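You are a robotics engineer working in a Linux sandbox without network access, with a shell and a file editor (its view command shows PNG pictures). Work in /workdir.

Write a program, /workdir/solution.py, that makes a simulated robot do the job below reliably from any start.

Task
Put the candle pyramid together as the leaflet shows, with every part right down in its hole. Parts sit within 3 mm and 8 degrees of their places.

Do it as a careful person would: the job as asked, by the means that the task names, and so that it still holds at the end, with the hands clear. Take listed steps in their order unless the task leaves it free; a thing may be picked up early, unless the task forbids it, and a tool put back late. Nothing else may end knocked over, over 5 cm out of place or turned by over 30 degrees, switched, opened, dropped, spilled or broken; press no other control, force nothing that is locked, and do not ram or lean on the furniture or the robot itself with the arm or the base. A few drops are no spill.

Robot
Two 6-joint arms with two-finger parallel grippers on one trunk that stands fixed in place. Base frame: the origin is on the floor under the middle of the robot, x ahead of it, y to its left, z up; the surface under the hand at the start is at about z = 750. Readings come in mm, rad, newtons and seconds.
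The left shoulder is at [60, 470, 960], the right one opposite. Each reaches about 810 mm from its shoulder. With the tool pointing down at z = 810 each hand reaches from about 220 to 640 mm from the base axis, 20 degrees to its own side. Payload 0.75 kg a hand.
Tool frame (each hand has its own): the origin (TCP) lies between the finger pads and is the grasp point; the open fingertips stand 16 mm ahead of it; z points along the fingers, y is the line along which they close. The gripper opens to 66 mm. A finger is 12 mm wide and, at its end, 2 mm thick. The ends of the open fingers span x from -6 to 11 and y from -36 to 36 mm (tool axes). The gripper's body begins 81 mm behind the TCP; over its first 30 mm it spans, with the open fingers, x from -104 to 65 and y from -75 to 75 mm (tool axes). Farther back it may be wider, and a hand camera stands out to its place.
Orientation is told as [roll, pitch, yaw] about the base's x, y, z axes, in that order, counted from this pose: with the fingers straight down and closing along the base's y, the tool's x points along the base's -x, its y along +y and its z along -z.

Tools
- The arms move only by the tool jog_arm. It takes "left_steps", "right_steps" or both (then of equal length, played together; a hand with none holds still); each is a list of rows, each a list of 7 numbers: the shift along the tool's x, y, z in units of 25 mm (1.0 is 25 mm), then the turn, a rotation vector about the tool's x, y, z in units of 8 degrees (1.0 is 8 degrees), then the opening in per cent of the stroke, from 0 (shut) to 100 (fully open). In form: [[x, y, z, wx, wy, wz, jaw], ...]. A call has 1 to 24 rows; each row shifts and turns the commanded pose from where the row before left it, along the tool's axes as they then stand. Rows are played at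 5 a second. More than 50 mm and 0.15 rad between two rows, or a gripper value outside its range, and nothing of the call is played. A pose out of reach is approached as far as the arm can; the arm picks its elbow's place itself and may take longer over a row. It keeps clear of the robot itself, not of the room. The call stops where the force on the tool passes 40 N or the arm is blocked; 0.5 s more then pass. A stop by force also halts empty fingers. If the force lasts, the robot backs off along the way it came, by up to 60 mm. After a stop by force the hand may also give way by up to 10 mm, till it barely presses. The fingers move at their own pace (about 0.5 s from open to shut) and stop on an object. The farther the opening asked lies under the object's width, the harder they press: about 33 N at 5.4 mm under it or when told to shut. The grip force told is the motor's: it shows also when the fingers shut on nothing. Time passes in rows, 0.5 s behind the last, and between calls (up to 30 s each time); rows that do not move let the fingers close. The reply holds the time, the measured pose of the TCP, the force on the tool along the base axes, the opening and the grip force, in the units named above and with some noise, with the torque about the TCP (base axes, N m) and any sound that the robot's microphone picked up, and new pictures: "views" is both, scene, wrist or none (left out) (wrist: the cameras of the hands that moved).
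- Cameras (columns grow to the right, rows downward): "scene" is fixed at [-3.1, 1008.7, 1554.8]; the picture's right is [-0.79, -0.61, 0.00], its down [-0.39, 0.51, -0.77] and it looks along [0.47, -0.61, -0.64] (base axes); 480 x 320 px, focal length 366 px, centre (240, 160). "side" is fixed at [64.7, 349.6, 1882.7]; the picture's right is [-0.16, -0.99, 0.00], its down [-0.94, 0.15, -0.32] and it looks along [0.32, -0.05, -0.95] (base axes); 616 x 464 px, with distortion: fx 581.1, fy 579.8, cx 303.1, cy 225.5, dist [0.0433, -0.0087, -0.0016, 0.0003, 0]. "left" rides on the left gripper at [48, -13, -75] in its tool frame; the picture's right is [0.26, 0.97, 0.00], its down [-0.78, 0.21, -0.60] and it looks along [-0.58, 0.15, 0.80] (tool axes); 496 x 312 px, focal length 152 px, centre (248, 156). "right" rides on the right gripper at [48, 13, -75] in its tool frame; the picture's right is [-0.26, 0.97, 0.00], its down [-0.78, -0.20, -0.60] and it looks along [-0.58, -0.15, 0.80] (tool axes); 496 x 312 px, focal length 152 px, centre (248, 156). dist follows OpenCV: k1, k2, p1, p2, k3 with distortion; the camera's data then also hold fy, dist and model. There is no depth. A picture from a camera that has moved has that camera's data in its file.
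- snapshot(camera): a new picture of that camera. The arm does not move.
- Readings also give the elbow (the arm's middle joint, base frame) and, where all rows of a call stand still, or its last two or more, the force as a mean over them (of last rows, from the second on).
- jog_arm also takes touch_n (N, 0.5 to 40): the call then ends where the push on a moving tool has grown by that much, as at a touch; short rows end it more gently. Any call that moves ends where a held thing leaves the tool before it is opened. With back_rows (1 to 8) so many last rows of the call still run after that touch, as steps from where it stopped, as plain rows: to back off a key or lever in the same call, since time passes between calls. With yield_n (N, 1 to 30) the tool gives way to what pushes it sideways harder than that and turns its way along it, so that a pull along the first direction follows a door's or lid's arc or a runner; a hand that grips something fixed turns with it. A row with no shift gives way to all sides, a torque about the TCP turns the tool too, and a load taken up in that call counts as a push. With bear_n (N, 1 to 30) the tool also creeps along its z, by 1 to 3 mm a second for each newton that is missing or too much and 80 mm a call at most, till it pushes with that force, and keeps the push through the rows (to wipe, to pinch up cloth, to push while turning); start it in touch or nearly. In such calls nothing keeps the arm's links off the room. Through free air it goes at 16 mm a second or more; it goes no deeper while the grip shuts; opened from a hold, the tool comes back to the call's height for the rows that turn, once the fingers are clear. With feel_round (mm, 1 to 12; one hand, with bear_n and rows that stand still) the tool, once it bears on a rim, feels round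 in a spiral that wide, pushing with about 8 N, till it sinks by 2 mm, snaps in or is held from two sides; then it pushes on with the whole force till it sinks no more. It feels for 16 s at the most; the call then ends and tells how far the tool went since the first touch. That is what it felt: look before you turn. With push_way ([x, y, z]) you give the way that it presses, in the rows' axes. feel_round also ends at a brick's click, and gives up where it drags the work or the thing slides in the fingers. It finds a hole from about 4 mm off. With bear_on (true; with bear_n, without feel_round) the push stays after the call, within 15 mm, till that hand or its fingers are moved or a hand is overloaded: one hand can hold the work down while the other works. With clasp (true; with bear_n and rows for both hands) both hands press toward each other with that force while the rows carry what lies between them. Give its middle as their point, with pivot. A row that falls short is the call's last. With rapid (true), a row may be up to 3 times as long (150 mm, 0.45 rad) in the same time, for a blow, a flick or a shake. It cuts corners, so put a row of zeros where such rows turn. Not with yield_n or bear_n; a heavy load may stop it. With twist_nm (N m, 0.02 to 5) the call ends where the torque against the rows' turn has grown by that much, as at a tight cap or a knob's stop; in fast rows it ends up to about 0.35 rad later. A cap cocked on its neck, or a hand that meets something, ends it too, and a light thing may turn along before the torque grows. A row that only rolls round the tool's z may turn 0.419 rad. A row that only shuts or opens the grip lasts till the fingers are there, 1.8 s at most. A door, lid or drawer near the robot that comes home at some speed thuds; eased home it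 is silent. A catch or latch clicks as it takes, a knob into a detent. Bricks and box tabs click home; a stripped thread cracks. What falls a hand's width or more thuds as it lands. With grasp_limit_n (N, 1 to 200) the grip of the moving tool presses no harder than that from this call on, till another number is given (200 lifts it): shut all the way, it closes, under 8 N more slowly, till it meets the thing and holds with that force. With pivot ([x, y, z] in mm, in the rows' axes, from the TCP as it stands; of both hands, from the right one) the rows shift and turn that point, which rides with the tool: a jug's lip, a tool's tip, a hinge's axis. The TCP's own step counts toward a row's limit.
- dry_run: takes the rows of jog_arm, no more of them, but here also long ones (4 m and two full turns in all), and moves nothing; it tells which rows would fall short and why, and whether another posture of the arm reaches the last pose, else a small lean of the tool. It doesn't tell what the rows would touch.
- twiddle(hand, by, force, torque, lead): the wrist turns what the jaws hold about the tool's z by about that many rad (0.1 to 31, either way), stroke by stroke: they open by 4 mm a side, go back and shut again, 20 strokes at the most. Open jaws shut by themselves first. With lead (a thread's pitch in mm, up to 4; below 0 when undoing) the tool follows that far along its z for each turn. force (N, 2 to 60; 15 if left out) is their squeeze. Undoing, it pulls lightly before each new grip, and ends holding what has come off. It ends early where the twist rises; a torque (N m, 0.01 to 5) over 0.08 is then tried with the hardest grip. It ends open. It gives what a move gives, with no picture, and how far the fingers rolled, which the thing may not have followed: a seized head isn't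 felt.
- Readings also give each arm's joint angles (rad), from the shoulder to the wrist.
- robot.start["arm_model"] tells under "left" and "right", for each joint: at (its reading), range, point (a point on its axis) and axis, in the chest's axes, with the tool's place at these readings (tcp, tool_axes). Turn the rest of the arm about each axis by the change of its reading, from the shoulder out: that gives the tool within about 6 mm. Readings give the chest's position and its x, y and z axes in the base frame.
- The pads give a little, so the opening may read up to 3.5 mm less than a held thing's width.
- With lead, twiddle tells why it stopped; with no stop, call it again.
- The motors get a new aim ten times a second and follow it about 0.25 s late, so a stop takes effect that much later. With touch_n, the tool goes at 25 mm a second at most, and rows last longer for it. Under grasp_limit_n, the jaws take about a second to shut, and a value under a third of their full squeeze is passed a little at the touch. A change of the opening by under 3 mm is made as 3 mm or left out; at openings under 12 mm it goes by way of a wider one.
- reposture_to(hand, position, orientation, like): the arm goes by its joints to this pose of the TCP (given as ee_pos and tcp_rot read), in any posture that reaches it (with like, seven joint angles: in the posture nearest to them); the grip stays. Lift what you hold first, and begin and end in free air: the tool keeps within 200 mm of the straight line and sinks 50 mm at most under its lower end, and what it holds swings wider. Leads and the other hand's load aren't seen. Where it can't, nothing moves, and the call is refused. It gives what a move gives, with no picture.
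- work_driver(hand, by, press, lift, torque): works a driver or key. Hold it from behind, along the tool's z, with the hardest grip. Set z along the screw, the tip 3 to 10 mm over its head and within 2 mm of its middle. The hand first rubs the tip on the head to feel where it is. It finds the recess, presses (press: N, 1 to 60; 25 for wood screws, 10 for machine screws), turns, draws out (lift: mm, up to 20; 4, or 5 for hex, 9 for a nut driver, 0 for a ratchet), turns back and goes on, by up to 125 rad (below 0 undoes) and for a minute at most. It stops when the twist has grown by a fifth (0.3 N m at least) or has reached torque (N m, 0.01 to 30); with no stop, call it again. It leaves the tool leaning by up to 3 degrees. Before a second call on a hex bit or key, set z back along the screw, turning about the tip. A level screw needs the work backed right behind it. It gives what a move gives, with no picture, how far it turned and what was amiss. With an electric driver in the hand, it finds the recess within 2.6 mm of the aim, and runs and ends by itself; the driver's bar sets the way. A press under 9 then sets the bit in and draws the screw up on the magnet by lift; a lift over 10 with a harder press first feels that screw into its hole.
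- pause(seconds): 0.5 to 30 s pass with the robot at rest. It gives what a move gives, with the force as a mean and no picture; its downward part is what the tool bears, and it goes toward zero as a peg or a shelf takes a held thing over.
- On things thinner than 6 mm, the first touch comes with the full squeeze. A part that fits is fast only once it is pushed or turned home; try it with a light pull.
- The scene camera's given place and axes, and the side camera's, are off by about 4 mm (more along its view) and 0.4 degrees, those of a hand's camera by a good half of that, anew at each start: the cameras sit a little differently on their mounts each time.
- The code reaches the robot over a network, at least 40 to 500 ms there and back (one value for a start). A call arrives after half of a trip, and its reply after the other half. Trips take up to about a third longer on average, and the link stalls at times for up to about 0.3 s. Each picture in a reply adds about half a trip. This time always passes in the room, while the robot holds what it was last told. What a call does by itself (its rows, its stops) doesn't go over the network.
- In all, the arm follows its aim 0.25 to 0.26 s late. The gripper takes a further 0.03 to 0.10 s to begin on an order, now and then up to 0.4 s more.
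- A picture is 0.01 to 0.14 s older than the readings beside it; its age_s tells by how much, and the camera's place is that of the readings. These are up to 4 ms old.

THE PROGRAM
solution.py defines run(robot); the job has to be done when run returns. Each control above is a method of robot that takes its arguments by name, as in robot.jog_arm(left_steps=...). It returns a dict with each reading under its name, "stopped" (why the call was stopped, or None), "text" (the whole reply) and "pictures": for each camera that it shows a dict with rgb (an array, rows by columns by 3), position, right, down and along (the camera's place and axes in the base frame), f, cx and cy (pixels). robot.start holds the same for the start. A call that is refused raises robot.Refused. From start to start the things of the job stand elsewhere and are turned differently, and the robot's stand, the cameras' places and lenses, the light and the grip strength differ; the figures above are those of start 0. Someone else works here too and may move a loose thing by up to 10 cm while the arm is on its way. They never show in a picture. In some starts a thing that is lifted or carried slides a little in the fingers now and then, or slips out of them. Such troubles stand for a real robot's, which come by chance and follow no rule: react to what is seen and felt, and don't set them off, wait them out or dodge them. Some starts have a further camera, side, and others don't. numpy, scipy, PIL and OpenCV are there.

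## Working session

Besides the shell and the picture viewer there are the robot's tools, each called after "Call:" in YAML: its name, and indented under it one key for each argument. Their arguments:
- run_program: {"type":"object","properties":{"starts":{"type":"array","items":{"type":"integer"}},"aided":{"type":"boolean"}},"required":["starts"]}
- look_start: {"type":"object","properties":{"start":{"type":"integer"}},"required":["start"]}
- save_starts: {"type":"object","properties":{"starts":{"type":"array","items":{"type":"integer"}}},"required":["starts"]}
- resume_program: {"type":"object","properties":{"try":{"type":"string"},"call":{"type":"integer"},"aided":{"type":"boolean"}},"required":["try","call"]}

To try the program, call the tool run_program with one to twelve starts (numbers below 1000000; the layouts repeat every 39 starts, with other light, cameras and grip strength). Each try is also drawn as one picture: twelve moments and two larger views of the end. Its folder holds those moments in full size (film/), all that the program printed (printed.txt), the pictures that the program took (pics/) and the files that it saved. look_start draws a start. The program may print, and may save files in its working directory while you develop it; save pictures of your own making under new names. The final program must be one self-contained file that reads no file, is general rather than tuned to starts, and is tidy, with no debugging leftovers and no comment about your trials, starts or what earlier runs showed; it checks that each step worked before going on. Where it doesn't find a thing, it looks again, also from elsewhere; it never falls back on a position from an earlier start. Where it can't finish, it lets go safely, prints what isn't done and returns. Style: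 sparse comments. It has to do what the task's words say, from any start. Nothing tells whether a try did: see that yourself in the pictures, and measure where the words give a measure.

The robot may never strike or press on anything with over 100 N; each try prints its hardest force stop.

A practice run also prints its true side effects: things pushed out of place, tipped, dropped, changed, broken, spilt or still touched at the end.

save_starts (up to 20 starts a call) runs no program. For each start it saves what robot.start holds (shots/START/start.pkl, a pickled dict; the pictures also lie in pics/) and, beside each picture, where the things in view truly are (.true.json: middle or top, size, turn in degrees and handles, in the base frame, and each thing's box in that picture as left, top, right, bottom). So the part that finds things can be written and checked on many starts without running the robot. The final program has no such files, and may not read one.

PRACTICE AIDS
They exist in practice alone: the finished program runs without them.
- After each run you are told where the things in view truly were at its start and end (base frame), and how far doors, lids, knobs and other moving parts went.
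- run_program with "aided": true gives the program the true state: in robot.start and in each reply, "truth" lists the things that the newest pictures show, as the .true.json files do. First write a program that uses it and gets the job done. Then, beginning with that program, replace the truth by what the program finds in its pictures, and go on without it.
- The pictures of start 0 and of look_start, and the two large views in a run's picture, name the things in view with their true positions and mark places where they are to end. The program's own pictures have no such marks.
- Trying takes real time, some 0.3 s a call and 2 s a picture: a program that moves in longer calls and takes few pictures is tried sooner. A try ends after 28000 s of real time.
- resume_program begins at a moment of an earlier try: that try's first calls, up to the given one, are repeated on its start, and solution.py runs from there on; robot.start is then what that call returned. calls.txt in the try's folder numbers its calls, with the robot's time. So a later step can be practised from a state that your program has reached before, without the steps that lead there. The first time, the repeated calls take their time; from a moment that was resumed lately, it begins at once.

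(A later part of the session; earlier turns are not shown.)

```bash
cd /workdir && cat src/j_job.py; cat sm.py trc.sh; cat dev_trace.py
```

```text
# ---------------------------------------------------------------- the job

LEAFLET = DISC, FIR, SNOWMAN, POST, CROSS, CANDLE, HUB, VANE
UNSEEN = Shape().box(OTHER, (-290, 130), (-480, 440), (0, 175), edges=False).done()
LOOKOUTS = {'left': ((-150, 300), (20, 320), (-160, 80), (-10, 0), (-170, -120), (0, -170)),
            'right': ((-160, -360), (20, -350), (-80, -200))}


class Job:
    def __init__(self, robot):
        self.cell, self.surveys, self.home, self.known = Cell(robot), 0, None, False

    def loose(self, kind):
        return [part for part in self.cell.parts if part.kind is kind and not part.seat]

    def lacking(self, kind):
        return kind.count - sum(part.kind is kind and part.seat is not None for part in self.cell.parts)

    def begin(self):
        cell = self.cell
        cell.calibrate()
        for _ in range(2):
            if cell.find_kit(cell.overview()):
                self.home = cell.kit.T
                return
            cell.resync(cell.left)
        raise Trouble('the kit is not to be seen')

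    def tour(self, arm):
        """Views of the mat from above, from other places on each survey."""
        cell, views, vary = self.cell, [], min(self.surveys, 1)
        park(cell, cell.other(arm))
        for x, y in LOOKOUTS[arm.side]:
            target, slope = apply(cell.kit.T, (x, y, 20) + vary * RNG.uniform(-35, 35, 3) * (1, 1, 0)), 0.85
            slope += vary * RNG.uniform(-0.15, 0.12)
            q = vantage(cell, arm, target, 270, lambda sight, far: far / 150 + 1.5 * abs(sight[2] + slope))
            if q is not None:
                travel(cell, arm, q)
                views.append(cell.look(arm))
        return [view for view in views if view.sure]

    def survey(self):
        """Checks the known parts and searches for the others."""
        cell = self.cell
        cell.hazards = [(UNSEEN, cell.kit.T)]
        views = [view for view in map(cell.look, cell.arms) if view.sure]
        for arm in cell.arms:
            views += self.tour(arm)
            for part in list(cell.parts):
                self.check(nearest_views(cell.dress(views), part, 3), part)
            Finder(cell, views + cell.overview()).search()
            if len(cell.parts) == sum(kind.count for kind in KINDS) and self.surveys < 2:
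                break
        for kind in LEAFLET:
            for part in self.loose(kind):
                self.recognise(cell.dress(views), part)
        cell.hazards, self.known, self.surveys = [], True, self.surveys + 1

    def check(self, views, part):
        try:
            if part.seat and views:
                seated(self.cell, views, part, part.seat)
            elif not views or (track(views, part, spread(0.5, 1), spread(3, 5)) or 0) < 0.5:
                raise Lost(part)
        except Lost as lost:
            self.cell.forget(lost.part)

    def recognise(self, views, part):
        """Notes a part that was found in its seat."""
        for seat in vacant(self.cell, part, seats_of(self.cell, part.kind)):
            d = gap(part.world(), matched(part.kind, seat.world(), part.world()))
            if norm(d[:3]) < 5 and norm(d[3:]) < 10 * DEG:
                seated(self.cell, nearest_views(views, part, 3), part, seat)

    def inspect(self, arm, part, seat):
        """Sees whether a part has got into its seat; in doubt, also from the side."""
        cell = self.cell
        views = [cell.look(arm)]
        try:
            good = seated(cell, views, part, seat)
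        except Lost:
            good = False
        if not good:
            target = apply(seat.world(), part.kind.key)
            others = [(p.kind.shape, p.world()) for p in cell.parts if p is not part]
            q = vantage(cell, arm, target, 130, lambda sight, far: far / 100 + 2 * abs(sight[2] + 0.45),
                        lambda eye: cast(others, eye, unit(target - eye)[None])[0][0] > norm(target - eye) - 15)
            if q is not None:
                travel(cell, arm, q)
                views.append(cell.look(arm))
            good = seated(cell, views, part, seat)
        if good and seat.final and part.kind in (DISC, HUB):
            orient(cell, views, part)
        return good

    def carry_out(self, move):
        cell, part, arm = self.cell, move.part, move.take.arm
        stance = move.take
        try:
            park(cell, cell.other(arm))
            if not take(cell, part, stance):
                return
            stance = move.leave
            Insertion(cell, part, move.seat, stance).run()
            if not move.seat.gates:
                track_loose(cell, cell.look(arm), part)
            elif not self.inspect(arm, part, move.seat):
                raise Trouble('the %s is not right down' % part.kind.name)
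            part.tries = 0
        except Trouble:
            part.tries += 1
            cell.failed.append(stance.T @ stance.grasp.T)
            raise

    def put_away(self, arm, part):
        """Frees a hand: the part goes into a holder if that works, else it is let go close over the mat."""
        cell = self.cell
        grasp = Grasp((0, 0, 0), 0, 0, arm.width + 1.5, 0)
        grasp.T = inv(part.node.T)
        for seat in holders_of(cell, part):
            stance = site_at(cell, arm, part, seat).stance(grasp)
            if stance and part.tries < 3:
                Insertion(cell, part, seat, stance).run()
                self.inspect(arm, part, seat)
                return
        self.let_go(arm, part)

    def let_go(self, arm, part):
        cell = self.cell
        grasp = Grasp((0, 0, 0), 0, 0, arm.width + 1.5, 0)
        grasp.T = inv(part.node.T)
        for R in (part.kind.lying, part.kind.rests[0], swing(part.node.T[:3, :3].T @ -Z, Z)):
            for seat in spots_of(cell, part, R, 60) if R is not None else ():
                stance = Site(cell, arm, part, shifted(seat.world(), 4 * Z)).stance(grasp)
                if stance and stance.cost < 4:
                    hand = stance.T @ grasp.T
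                    reach(cell, arm, lambda: shifted(hand, Z * stance.rise), lambda view: None)
                    slide(cell, arm, hand, 4.0)
                    cell.grip(arm, stance.opening)
                    cell.forget(part)
                    self.known = False
                    slide(cell, arm, shifted(hand, stance.way * BACK_OFF))
                    return
        raise Trouble('there is no place for the %s' % part.kind.name)

    def recover(self, trouble):
        """Gets the hands free after a mishap."""
        cell = self.cell
        for arm in cell.arms:
            part = cell.held(arm)
            if part and arm.width < 1.2:
                cell.forget(part)
                cell.grip(arm, 30)
                self.known = False
            elif part:
                withdraw(cell, arm)
                if isinstance(trouble, Lost) and trouble.part is part or part.tries > 3:
                    self.let_go(arm, part)
                else:
                    part.tries += 1
                    self.put_away(arm, part)
        if isinstance(trouble, Lost):
            if trouble.part in cell.parts and not trouble.part.arm:
                cell.forget(trouble.part)
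            self.known = False

    def next_move(self, kind):
        cell, parts = self.cell, self.loose(kind)
        planner = Planner(cell)
        seats = vacant(cell, max(parts, key=lambda p: p.tries), seats_of(cell, kind))
        seats.sort(key=lambda seat: -norm(seat.world()[:3, 3] - cell.left.shoulder))
        for seat in seats:
            near = [p for p in parts if norm(p.world()[:3, 3] - seat.world()[:3, 3]) < 12]
            early = [Seat(seat.T, seat.gates, seat.on, True, 5.0)] if kind is CANDLE else []
            move = planner.plan(near or parts, [seat] + early)
            if move:
                return move
        return planner.detour(parts, seats)

    def stow(self, part):
        holders = holders_of(self.cell, part)
        move = Planner(self.cell).plan([part], holders) if holders else None
        if move and move.cost < 8:
            self.carry_out(move)

    def step(self):
        """Does the next thing on the leaflet. False when there is none left."""
        cell = self.cell
        if not self.known:
            self.survey()
            return True
        kind = next((kind for kind in LEAFLET if self.lacking(kind)), None)
        if kind is None:
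            return False
        if not self.loose(kind):
            self.known = False
            raise Trouble('a %s is missing' % kind.name)
        if not self.stowed:
            self.stowed = True
            for hub in self.loose(HUB):
                self.stow(hub)
            return True
        move = self.next_move(kind)
        if move is None:
            self.known = False
            raise Trouble('there is no way to bring a %s to its place' % kind.name)
        self.carry_out(move)
        return True

    def run(self):
        self.begin()
        self.stowed, trouble, mishaps = False, None, 0
        for _ in range(MOST_STEPS):
            try:
                if trouble:
                    self.recover(trouble)
                    trouble = None
                if not self.step():
                    break
            except Trouble as error:
                trouble, mishaps = error, mishaps + 1
                print('trouble:', error)
                if mishaps > MOST_MISHAPS:
                    break
        for arm in self.cell.arms:
            park(self.cell, arm)
        for kind in LEAFLET:
            if self.lacking(kind):
                print('not done: %d x %s' % (self.lacking(kind), kind.name))


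MOST_STEPS, MOST_MISHAPS = 90, 6


def run(robot):
    Job(robot).run()
import sys,re,glob
# sm.py run-prefix: one line a move
for d in sorted(glob.glob('runs/%s*'%sys.argv[1])):
    out=[]; cur=None
    try: L=open(d+'/trace.txt').read().split('\n')
    except OSError: continue
    for l in L:
        n,_,s=l.partition(' ')
        if s.startswith('== take'): w=s.split(); cur=[n,w[2][:4]+('R' if ' r [' in s else ''),0,0,'']; out.append(cur)
        elif s.startswith('==') or s.startswith('!'): out.append([n,'\n   '+n+' '+s[:150]+'\n  ']); 
        elif cur is None: pass
        elif s.startswith('-- leave relay'): cur[1]+='>'
        elif s.startswith(' o '): cur[2]+=1
        elif s.startswith(' P '): cur[3]+=1
        elif s.startswith(' STUCK'): cur[4]+='s'
    print(d[5:],re.sub(r'\n\s+\n','\n',' '.join(o[1] if len(o)==2 else '%s@%s:%d/%d%s'%(o[1],o[0],*o[2:]) for o in out)))
trc () 
{ 
    awk -v a=$2 -v b=$3 '$1>=a && $1<=b' runs/$1/trace.txt | sed -E 's/ s 0\.[0-9]+//; s/  +/ /g' | awk '{ if ($2=="o"||$2=="P") printf "%s; ", $0; else printf "\n%s\n", $0 }' | grep -v '^$'
}


_LOG = []
def _say(*a):
    s = ' '.join(x if isinstance(x, str) else 'None' if x is None else np.array2string(np.round(np.asarray(x, float), 2 if np.ndim(x) == 0 else 1) + 0.0, separator=',', max_line_width=200, formatter={'all': lambda v: '%g' % v}) for x in a)
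    s = '%d %s' % (getattr(_ROBOT[0], 'n', 0), s)
    _LOG.append(s)
    if type(_ROBOT[0]).__name__ != 'Replay':
        with open('trace.txt', 'a') as f: f.write(s + '\n')
_ROBOT = [None]
def _wrap(owner, name, after, before=None):
    f = owner[name] if isinstance(owner, dict) else getattr(owner, name)
    def g(*a, **k):
        if before: before(*a, **k)
        try: r = f(*a, **k)
        except Trouble as e:
            if not hasattr(e, 'said'):
                import traceback
                e.said = 1; _say('! TROUBLE', str(e), 'in', '>'.join(x.name for x in traceback.extract_tb(e.__traceback__) if x.name != 'g'))
            raise
        if after: after(r, *a, **k)
        return r
    if isinstance(owner, dict): owner[name] = g
    else: setattr(owner, name, g)
def _tilt(T): return angle(T[:3, 2], Z) / DEG
def _inhand(p, g):
    d = gap(grasp_now(p, g).T @ pose(PAD), g.T @ pose(PAD)); R = g.T[:3, :3]
    return np.r_[d[:3] @ R, d[3:] @ R / DEG]
def _obs(r, i, pressed=False):
    arc = i.arm.jacobian(i.arm.q, i.part.node.T[:3, 3])[:3, 1]; g = min(i.seat.gates or [0], key=lambda g: abs(g - r[2]))
    if not pressed and r[2] - g < 9: r = np.r_[(r + arc * (g - 0.5 - r[2]) / arc[2])[:2], r[2]]
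    _say(' P' if pressed else ' o', r, 't', round(_tilt(i.part.node.world()), 1), 's', _S[-1], *(('off', i.offset[:2]) if i.offset.any() else ()))
_G = globals(); _S = [None]
_wrap(Cell, '__init__', None, lambda c, r: _ROBOT.__setitem__(0, r))
_wrap(Cell, 'call', lambda r, c, name, **k: r.get('stopped') and _say('! stopped', r['stopped']))
_wrap(Cell, 'look', lambda v, c, arm, *a: None if v.sure else _say('! unsure look', v.score))
_wrap(Cell, 'forget', None, lambda c, p: _say('! forget', p.kind.name))
_wrap(_G, 'track', lambda r, *a, **k: _S.append(r))
_wrap(_G, 'take', lambda r, c, p, s: _say(' taken', 'w', s.arm.width, _inhand(p, s.grasp), 's', _S[-1]) if r else _say('! replan'),
      lambda c, p, s: _say('== take', p.kind.name, s.arm.side[0], (inv(c.kit.T) @ p.world())[:3, 3].round(), 'tilt', round(_tilt(p.world())), 'g', apply(s.grasp.T, PAD).round()[::2], round(_tilt(s.grasp.T @ spin(math.pi, X))), 'tool', round(180 - _tilt(s.T @ s.grasp.T)), 'c', round(s.cost, 1), 't', round(s.arm.reply['time'])))
_wrap(Insertion, 'observe', _obs)
_wrap(Insertion, 'sink', lambda r, i, h: _say(' sunk' if r else ' STUCK', i.miss()))
_wrap(Insertion, 'run', None, lambda i: _say('-- leave', 'final' if i.seat.final else 'relay', (inv(i.cell.kit.T) @ i.seat.world())[:3, 3].round(), 'tool', round(180 - _tilt(i.stance.T @ i.stance.grasp.T)), 'c', round(i.stance.cost, 1)))
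_wrap(_G, 'seated', lambda r, c, v, p, s: (r and len(v) > 2) or _say(' seated' if r else '! NOT SEATED', p.kind.name, p.world()[:3, 3] - s.world()[:3, 3], 't', round(_tilt(p.world()), 1), 's', _S[-1]))
_wrap(_G, 'drag', lambda r, c, s: _say('== dragged', c.kit.T[:2, 3], math.atan2(c.kit.T[1, 0], c.kit.T[0, 0]) / DEG), lambda c, s: _say('== drag', s, 'from', c.kit.T[:2, 3]))
_wrap(Job, 'survey', lambda r, j: _say('== survey', len(j.cell.parts), 'seated', sum(p.seat is not None for p in j.cell.parts)))
for _n in ('step', 'recover'): _wrap(Job, _n, None)
for _n in ('put_away', 'let_go'): _wrap(Job, _n, None, lambda j, a, p, n=_n: _say('!', n))
```

```bash
cd /workdir && grep -hE "SEATED|seated" runs/023_start22/trace.txt runs/023_start35/trace.txt | sed -E 's/ s / /; s/ t / /; s/seated //' | awk '{printf "%s; ", $0}' | cut -c1-3500; echo; cat ed.py | head -30; cat t46.py
```

```text
29 == survey 19 0; 62  snow disc [0,0,0.4] 0.3 0.83; 94  fir [1.2,-0.1,0.6] 2.6 0.81; 129  snowman [0,0,0] 0.3 0.88; 172  post [-0.1,0,-2] 0.4 0.87; 231  post [-0.1,0.1,-2.1] 0.7 0.86; 272  post [0,-0.1,-0.2] 0 0.88; 324  post [0,0,-1.1] 0.2 0.86; 360  cross frame [0,-0.7,-0.4] 1.4 0.79; 403  candle [-1.3,0,-1.1] 2 0.81; 551  candle [-0.1,0,-0.7] 0.5 0.8; 607  candle [-0.1,0,-0.5] 0.3 0.83; 673  candle [-0.1,0,1.1] 0.4 0.86; 744  candle [0,0,0] 0.7 0.89; 835  hub shaft [0,0,-1.1] 0.5 0.61; 886  vane [0.7,-0.2,1] 4.4 0.79; 927  vane [0,0,-0.5] 2.7 0.83; 966  vane [0,0,-0.2] 1 0.78; 1005  vane [0,0,0] 1.2 0.83; 1057  vane [-0.1,0.1,0.3] 3.8 0.95; 1126  vane [-0.2,0,0.4] 2.3 0.9; 1147  vane [0,0,-0.9] 0.8 0.64; 1147 ! NOT SEATED vane [-1.8,-1.4,0.7] 3.7 0.82; 1147  post [0,0,-0.4] 0.7 0.76; 1147  candle [0,0.1,-1] 2.2 0.82; 1147  candle [0,0,-0.9] 0.4 0.82; 1149 ! NOT SEATED vane [-1.6,-1.6,0.7]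 3.7 0.81; 1149 == survey 19 17; 1206  vane [-0.7,-1.2,0.2] 2.5 0.88; 1226 ! NOT SEATED vane [1,2.6,-0.9] 3.6 0.78; 1226 ! NOT SEATED cross frame [7.8,2.7,-0.2] 1.4 0.77; 1239 ! NOT SEATED vane [2.1,-1,-1.7] 4.1 0.83; 1241 ! NOT SEATED vane [2.3,-0.8,-1.7] 3.7 0.85; 1241 == survey 19 16; 1263 ! NOT SEATED vane [0.1,0,2.4] 2.4 0.68; 1263 ! NOT SEATED vane [0.1,0.1,2.5] 3.4 0.8; 1263 ! NOT SEATED post [-2.3,0.5,0.5] 3.7 0.89; 1263  candle [-1,0.3,-1.1] 2.3 0.75; 1276  candle [-1.1,0.3,-1.1] 2.3 0.76; 1278 ! NOT SEATED post [-2.3,0.5,0.5] 3.8 0.88; 1278 ! NOT SEATED vane [0.1,0,2.5] 2.6 0.71; 1278 ! NOT SEATED vane [0.1,0.1,2.5] 3.4 0.81; 1278 == survey 19 14; 1300 ! NOT SEATED hub shaft [8.2,2.7,-0.6] 0.5 0.84; 1300 ! NOT SEATED vane [-1,-0.9,2.2] 4.6 0.86; 1300  candle [-0.1,-0.1,-0.5] 0.9 0.87; 1300 ! NOT SEATED snowman [0,0.1,2.1] 0.9 0.87; 1313  candle [-0.1,-0.1,-0.1] 0.9 0.84; 1315 ! NOT SEATED snowman [-0.1,0.1,2.2] 1.4 0.86; 1315 == survey 19 12; 1337 ! NOT SEATED vane [3.1,1,-2.8] 4.4 0.8; 1351 ! NOT SEATED candle [-1.4,2.8,-1.2] 2.5 0.75; 1353 == survey 19 12; 29 == survey 19 0; 64  snow disc [-0.1,0.3,0.3] 0.8 0.85; 164  fir [1.2,-0.5,0.2] 1.5 0.87; 208  snowman [0,0,0.4] 0.6 0.89; 290  post [-0.1,0,-1.7] 0.4 0.89; 327  post [0,0.1,-2] 0.5 0.84; 366  post [-0.1,0,-1.2] 0.1 0.87; 479  post [0,0.3,-1.3] 0.3 0.88; 523  cross frame [0,-0.7,0.2] 0.9 0.81; 621  candle [-1.2,-0.3,1.5] 3 0.83; 673  candle [-0.1,0.1,0.3] 0.2 0.78; 726  candle [-0.6,-0.1,-2.3] 4.8 0.85; 786  candle [0.1,0.1,0.7] 0.7 0.88; 831  candle [0,-0.1,-0.1] 0.4 0.89; 868  candle [0,0,-0.9] 0.5 0.71; 885 == survey 19 12; 982  hub shaft [-0.1,0.1,-1.4] 0.5 0.86; 1015  vane [0.5,-0.2,1.4] 4.3 0.85; 1059  vane [0,-0.3,1.4] 4.3 0.76; 1129  vane [-0.1,0,-0.4] 0.1 0.8; 1182  vane [0.2,-0.1,1] 3 0.84; 1235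  vane [0,0.1,-0.4] 3.6 0.95; 1335  vane [-0.1,0,-1.3] 1.9 0.9; 1355 ! NOT SEATED vane [1.4,1.8,0.2] 4.7 0.8; 1355 ! NOT SEATED vane [-2.1,-0.8,3.3] 4.3 0.81; 1355  post [0,0,0.6] 0.5 0.74; 1355  candle [-1.7,-1,0] 0.1 0.59; 1355  candle [0,0.1,-0.8] 1.8 0.71; 1369  candle [-1.7,-1,0] 0.1 0.62; 1371 ! NOT SEATED vane [1.5,1.9,0.2] 4.7 0.81; 1371 ! NOT SEATED vane [-2.1,-0.9,3.4] 4.3 0.82; 1371 == survey 19 16; 1416  vane [0,0,0.3] 0.5 0.83; 1454  vane [0.3,0.1,0.8] 3.6 0.92; 1474  post [0,0,-0.2] 1 0.54; 1474  candle [0,0,-0.1] 1.2 0.54; 1474  candle [0,0,0] 0.2 0.67; 1474 ! NOT SEATED cross frame [0.5,6.9,0.3] 0.2 0.69; 1487  candle [0,0,-0.1] 1.2 0.58; 1489 == survey 15 11; 1514 ! TROUBLE the candle is not where it was in seated; 1514 ! NOT SEATED snowman [0.5,-2.6,-3.4] 2.6 0.7; 1

def sub(path,*pairs):
    path='/workdir/'+path; s=open(path).read()
    for a,b in pairs:
        assert a in s,(path,a)
        s=s.replace(a,b)
    open(path,'w').write(s)
def between(path,a,b,new):
    path='/workdir/'+path; s=open(path).read(); i=s.index(a); j=s.index(b,i+1) if b else len(s)
    open(path,'w').write(s[:i]+new+s[j:])
exec(open('dev.py').read())
FOUND=pickle.load(open('found.pkl','rb')); ORDER=DISC,FIR,SNOWMAN,POST,CROSS,CANDLE,HUB,VANE
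class Fake:
    def __init__(s,n): s.start=offl.start(n)
def setup(s,base=None):
    c=Cell(Fake(s)); K,parts=FOUND[s]; K=pose((*(base or K[:2,3]),762)); c.kit.T=c.room.T=K
    for name,T in parts: c.parts.append(Part(next(k for k in KINDS if k.name==name),K@T,None,c.kit))
    return c
def desc(c,m):
    f=lambda s:round(180-angle((s.T@s.grasp.T)[:3,2],Z)/DEG)
    return '%s%s%s %.1f(%d/%d)'%(m.part.kind.name[:4],'' if m.take.arm is c.left else 'R','' if m.seat.final and not m.seat.drop else 'v' if m.seat.final else '>h' if m.seat.gates else '>m',m.cost,f(m.take),f(m.leave))
def do(c,m):
    T=m.seat.world() if m.part.kind.folds==1 else m.leave.T
    if m.part.kind is HUB: T=T@spin(np.random.uniform(0,1))
    m.part.rest(shifted(T,-Z*m.seat.drop),None,m.seat.on,m.seat if m.seat.final else None)
def job(c):
    out=[]; hub=next(p for p in c.parts if p.kind is HUB)
    if holders_of(c,hub):
        m=Planner(c).plan([hub],holders_of(c,hub)); out.append(desc(c,m) if m else 'NOSTOW'); m and do(c,m)
    for kind in ORDER:
        for n in range(kind.count*3+1):
            loose=[p for p in c.parts if p.kind is kind and not p.seat]
            if not loose: break
            t=time.time(); P=Planner(c); seats=sorted(vacant(c,loose[0],seats_of(c,kind)),key=lambda s:-norm(s.world()[:3,3]-c.left.shoulder)); m=None
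            for s in seats:
                m=P.plan(loose,[s]+[Seat(s.T,s.gates,s.on,True,5.0)]*(kind is CANDLE))
                if m: break
            m=m or P.detour(loose,seats)
            t=time.time()-t
            if not m: out.append('NO %s x%d [%ds]'%(kind.name,len(loose),t)+' '.join(str(p.node.T[:2,3].round()) for p in loose)+' seats az '+str([round(math.atan2(*s.world()[1::-1,0])/DEG) for s in seats])); break
            if m.cost>2.5 or not m.seat.final or t>8: out.append(desc(c,m)+('[%ds]'%t if t>8 else ''))
            do(c,m)
        for p in c.parts:
            if p.kind is kind and not p.seat and kind is not VANE:
                s=vacant(c,p,seats_of(c,kind))[0]; p.rest(s.world(),None,s.on,s)
    return out
if __name__=='__main__':
  for s in map(int,sys.argv[1:]):
    t=time.time(); c=setup(s); print(s,c.kit.T[:2,3].round(),', '.join(job(c)),'| %ds'%(time.time()-t),flush=True)
```

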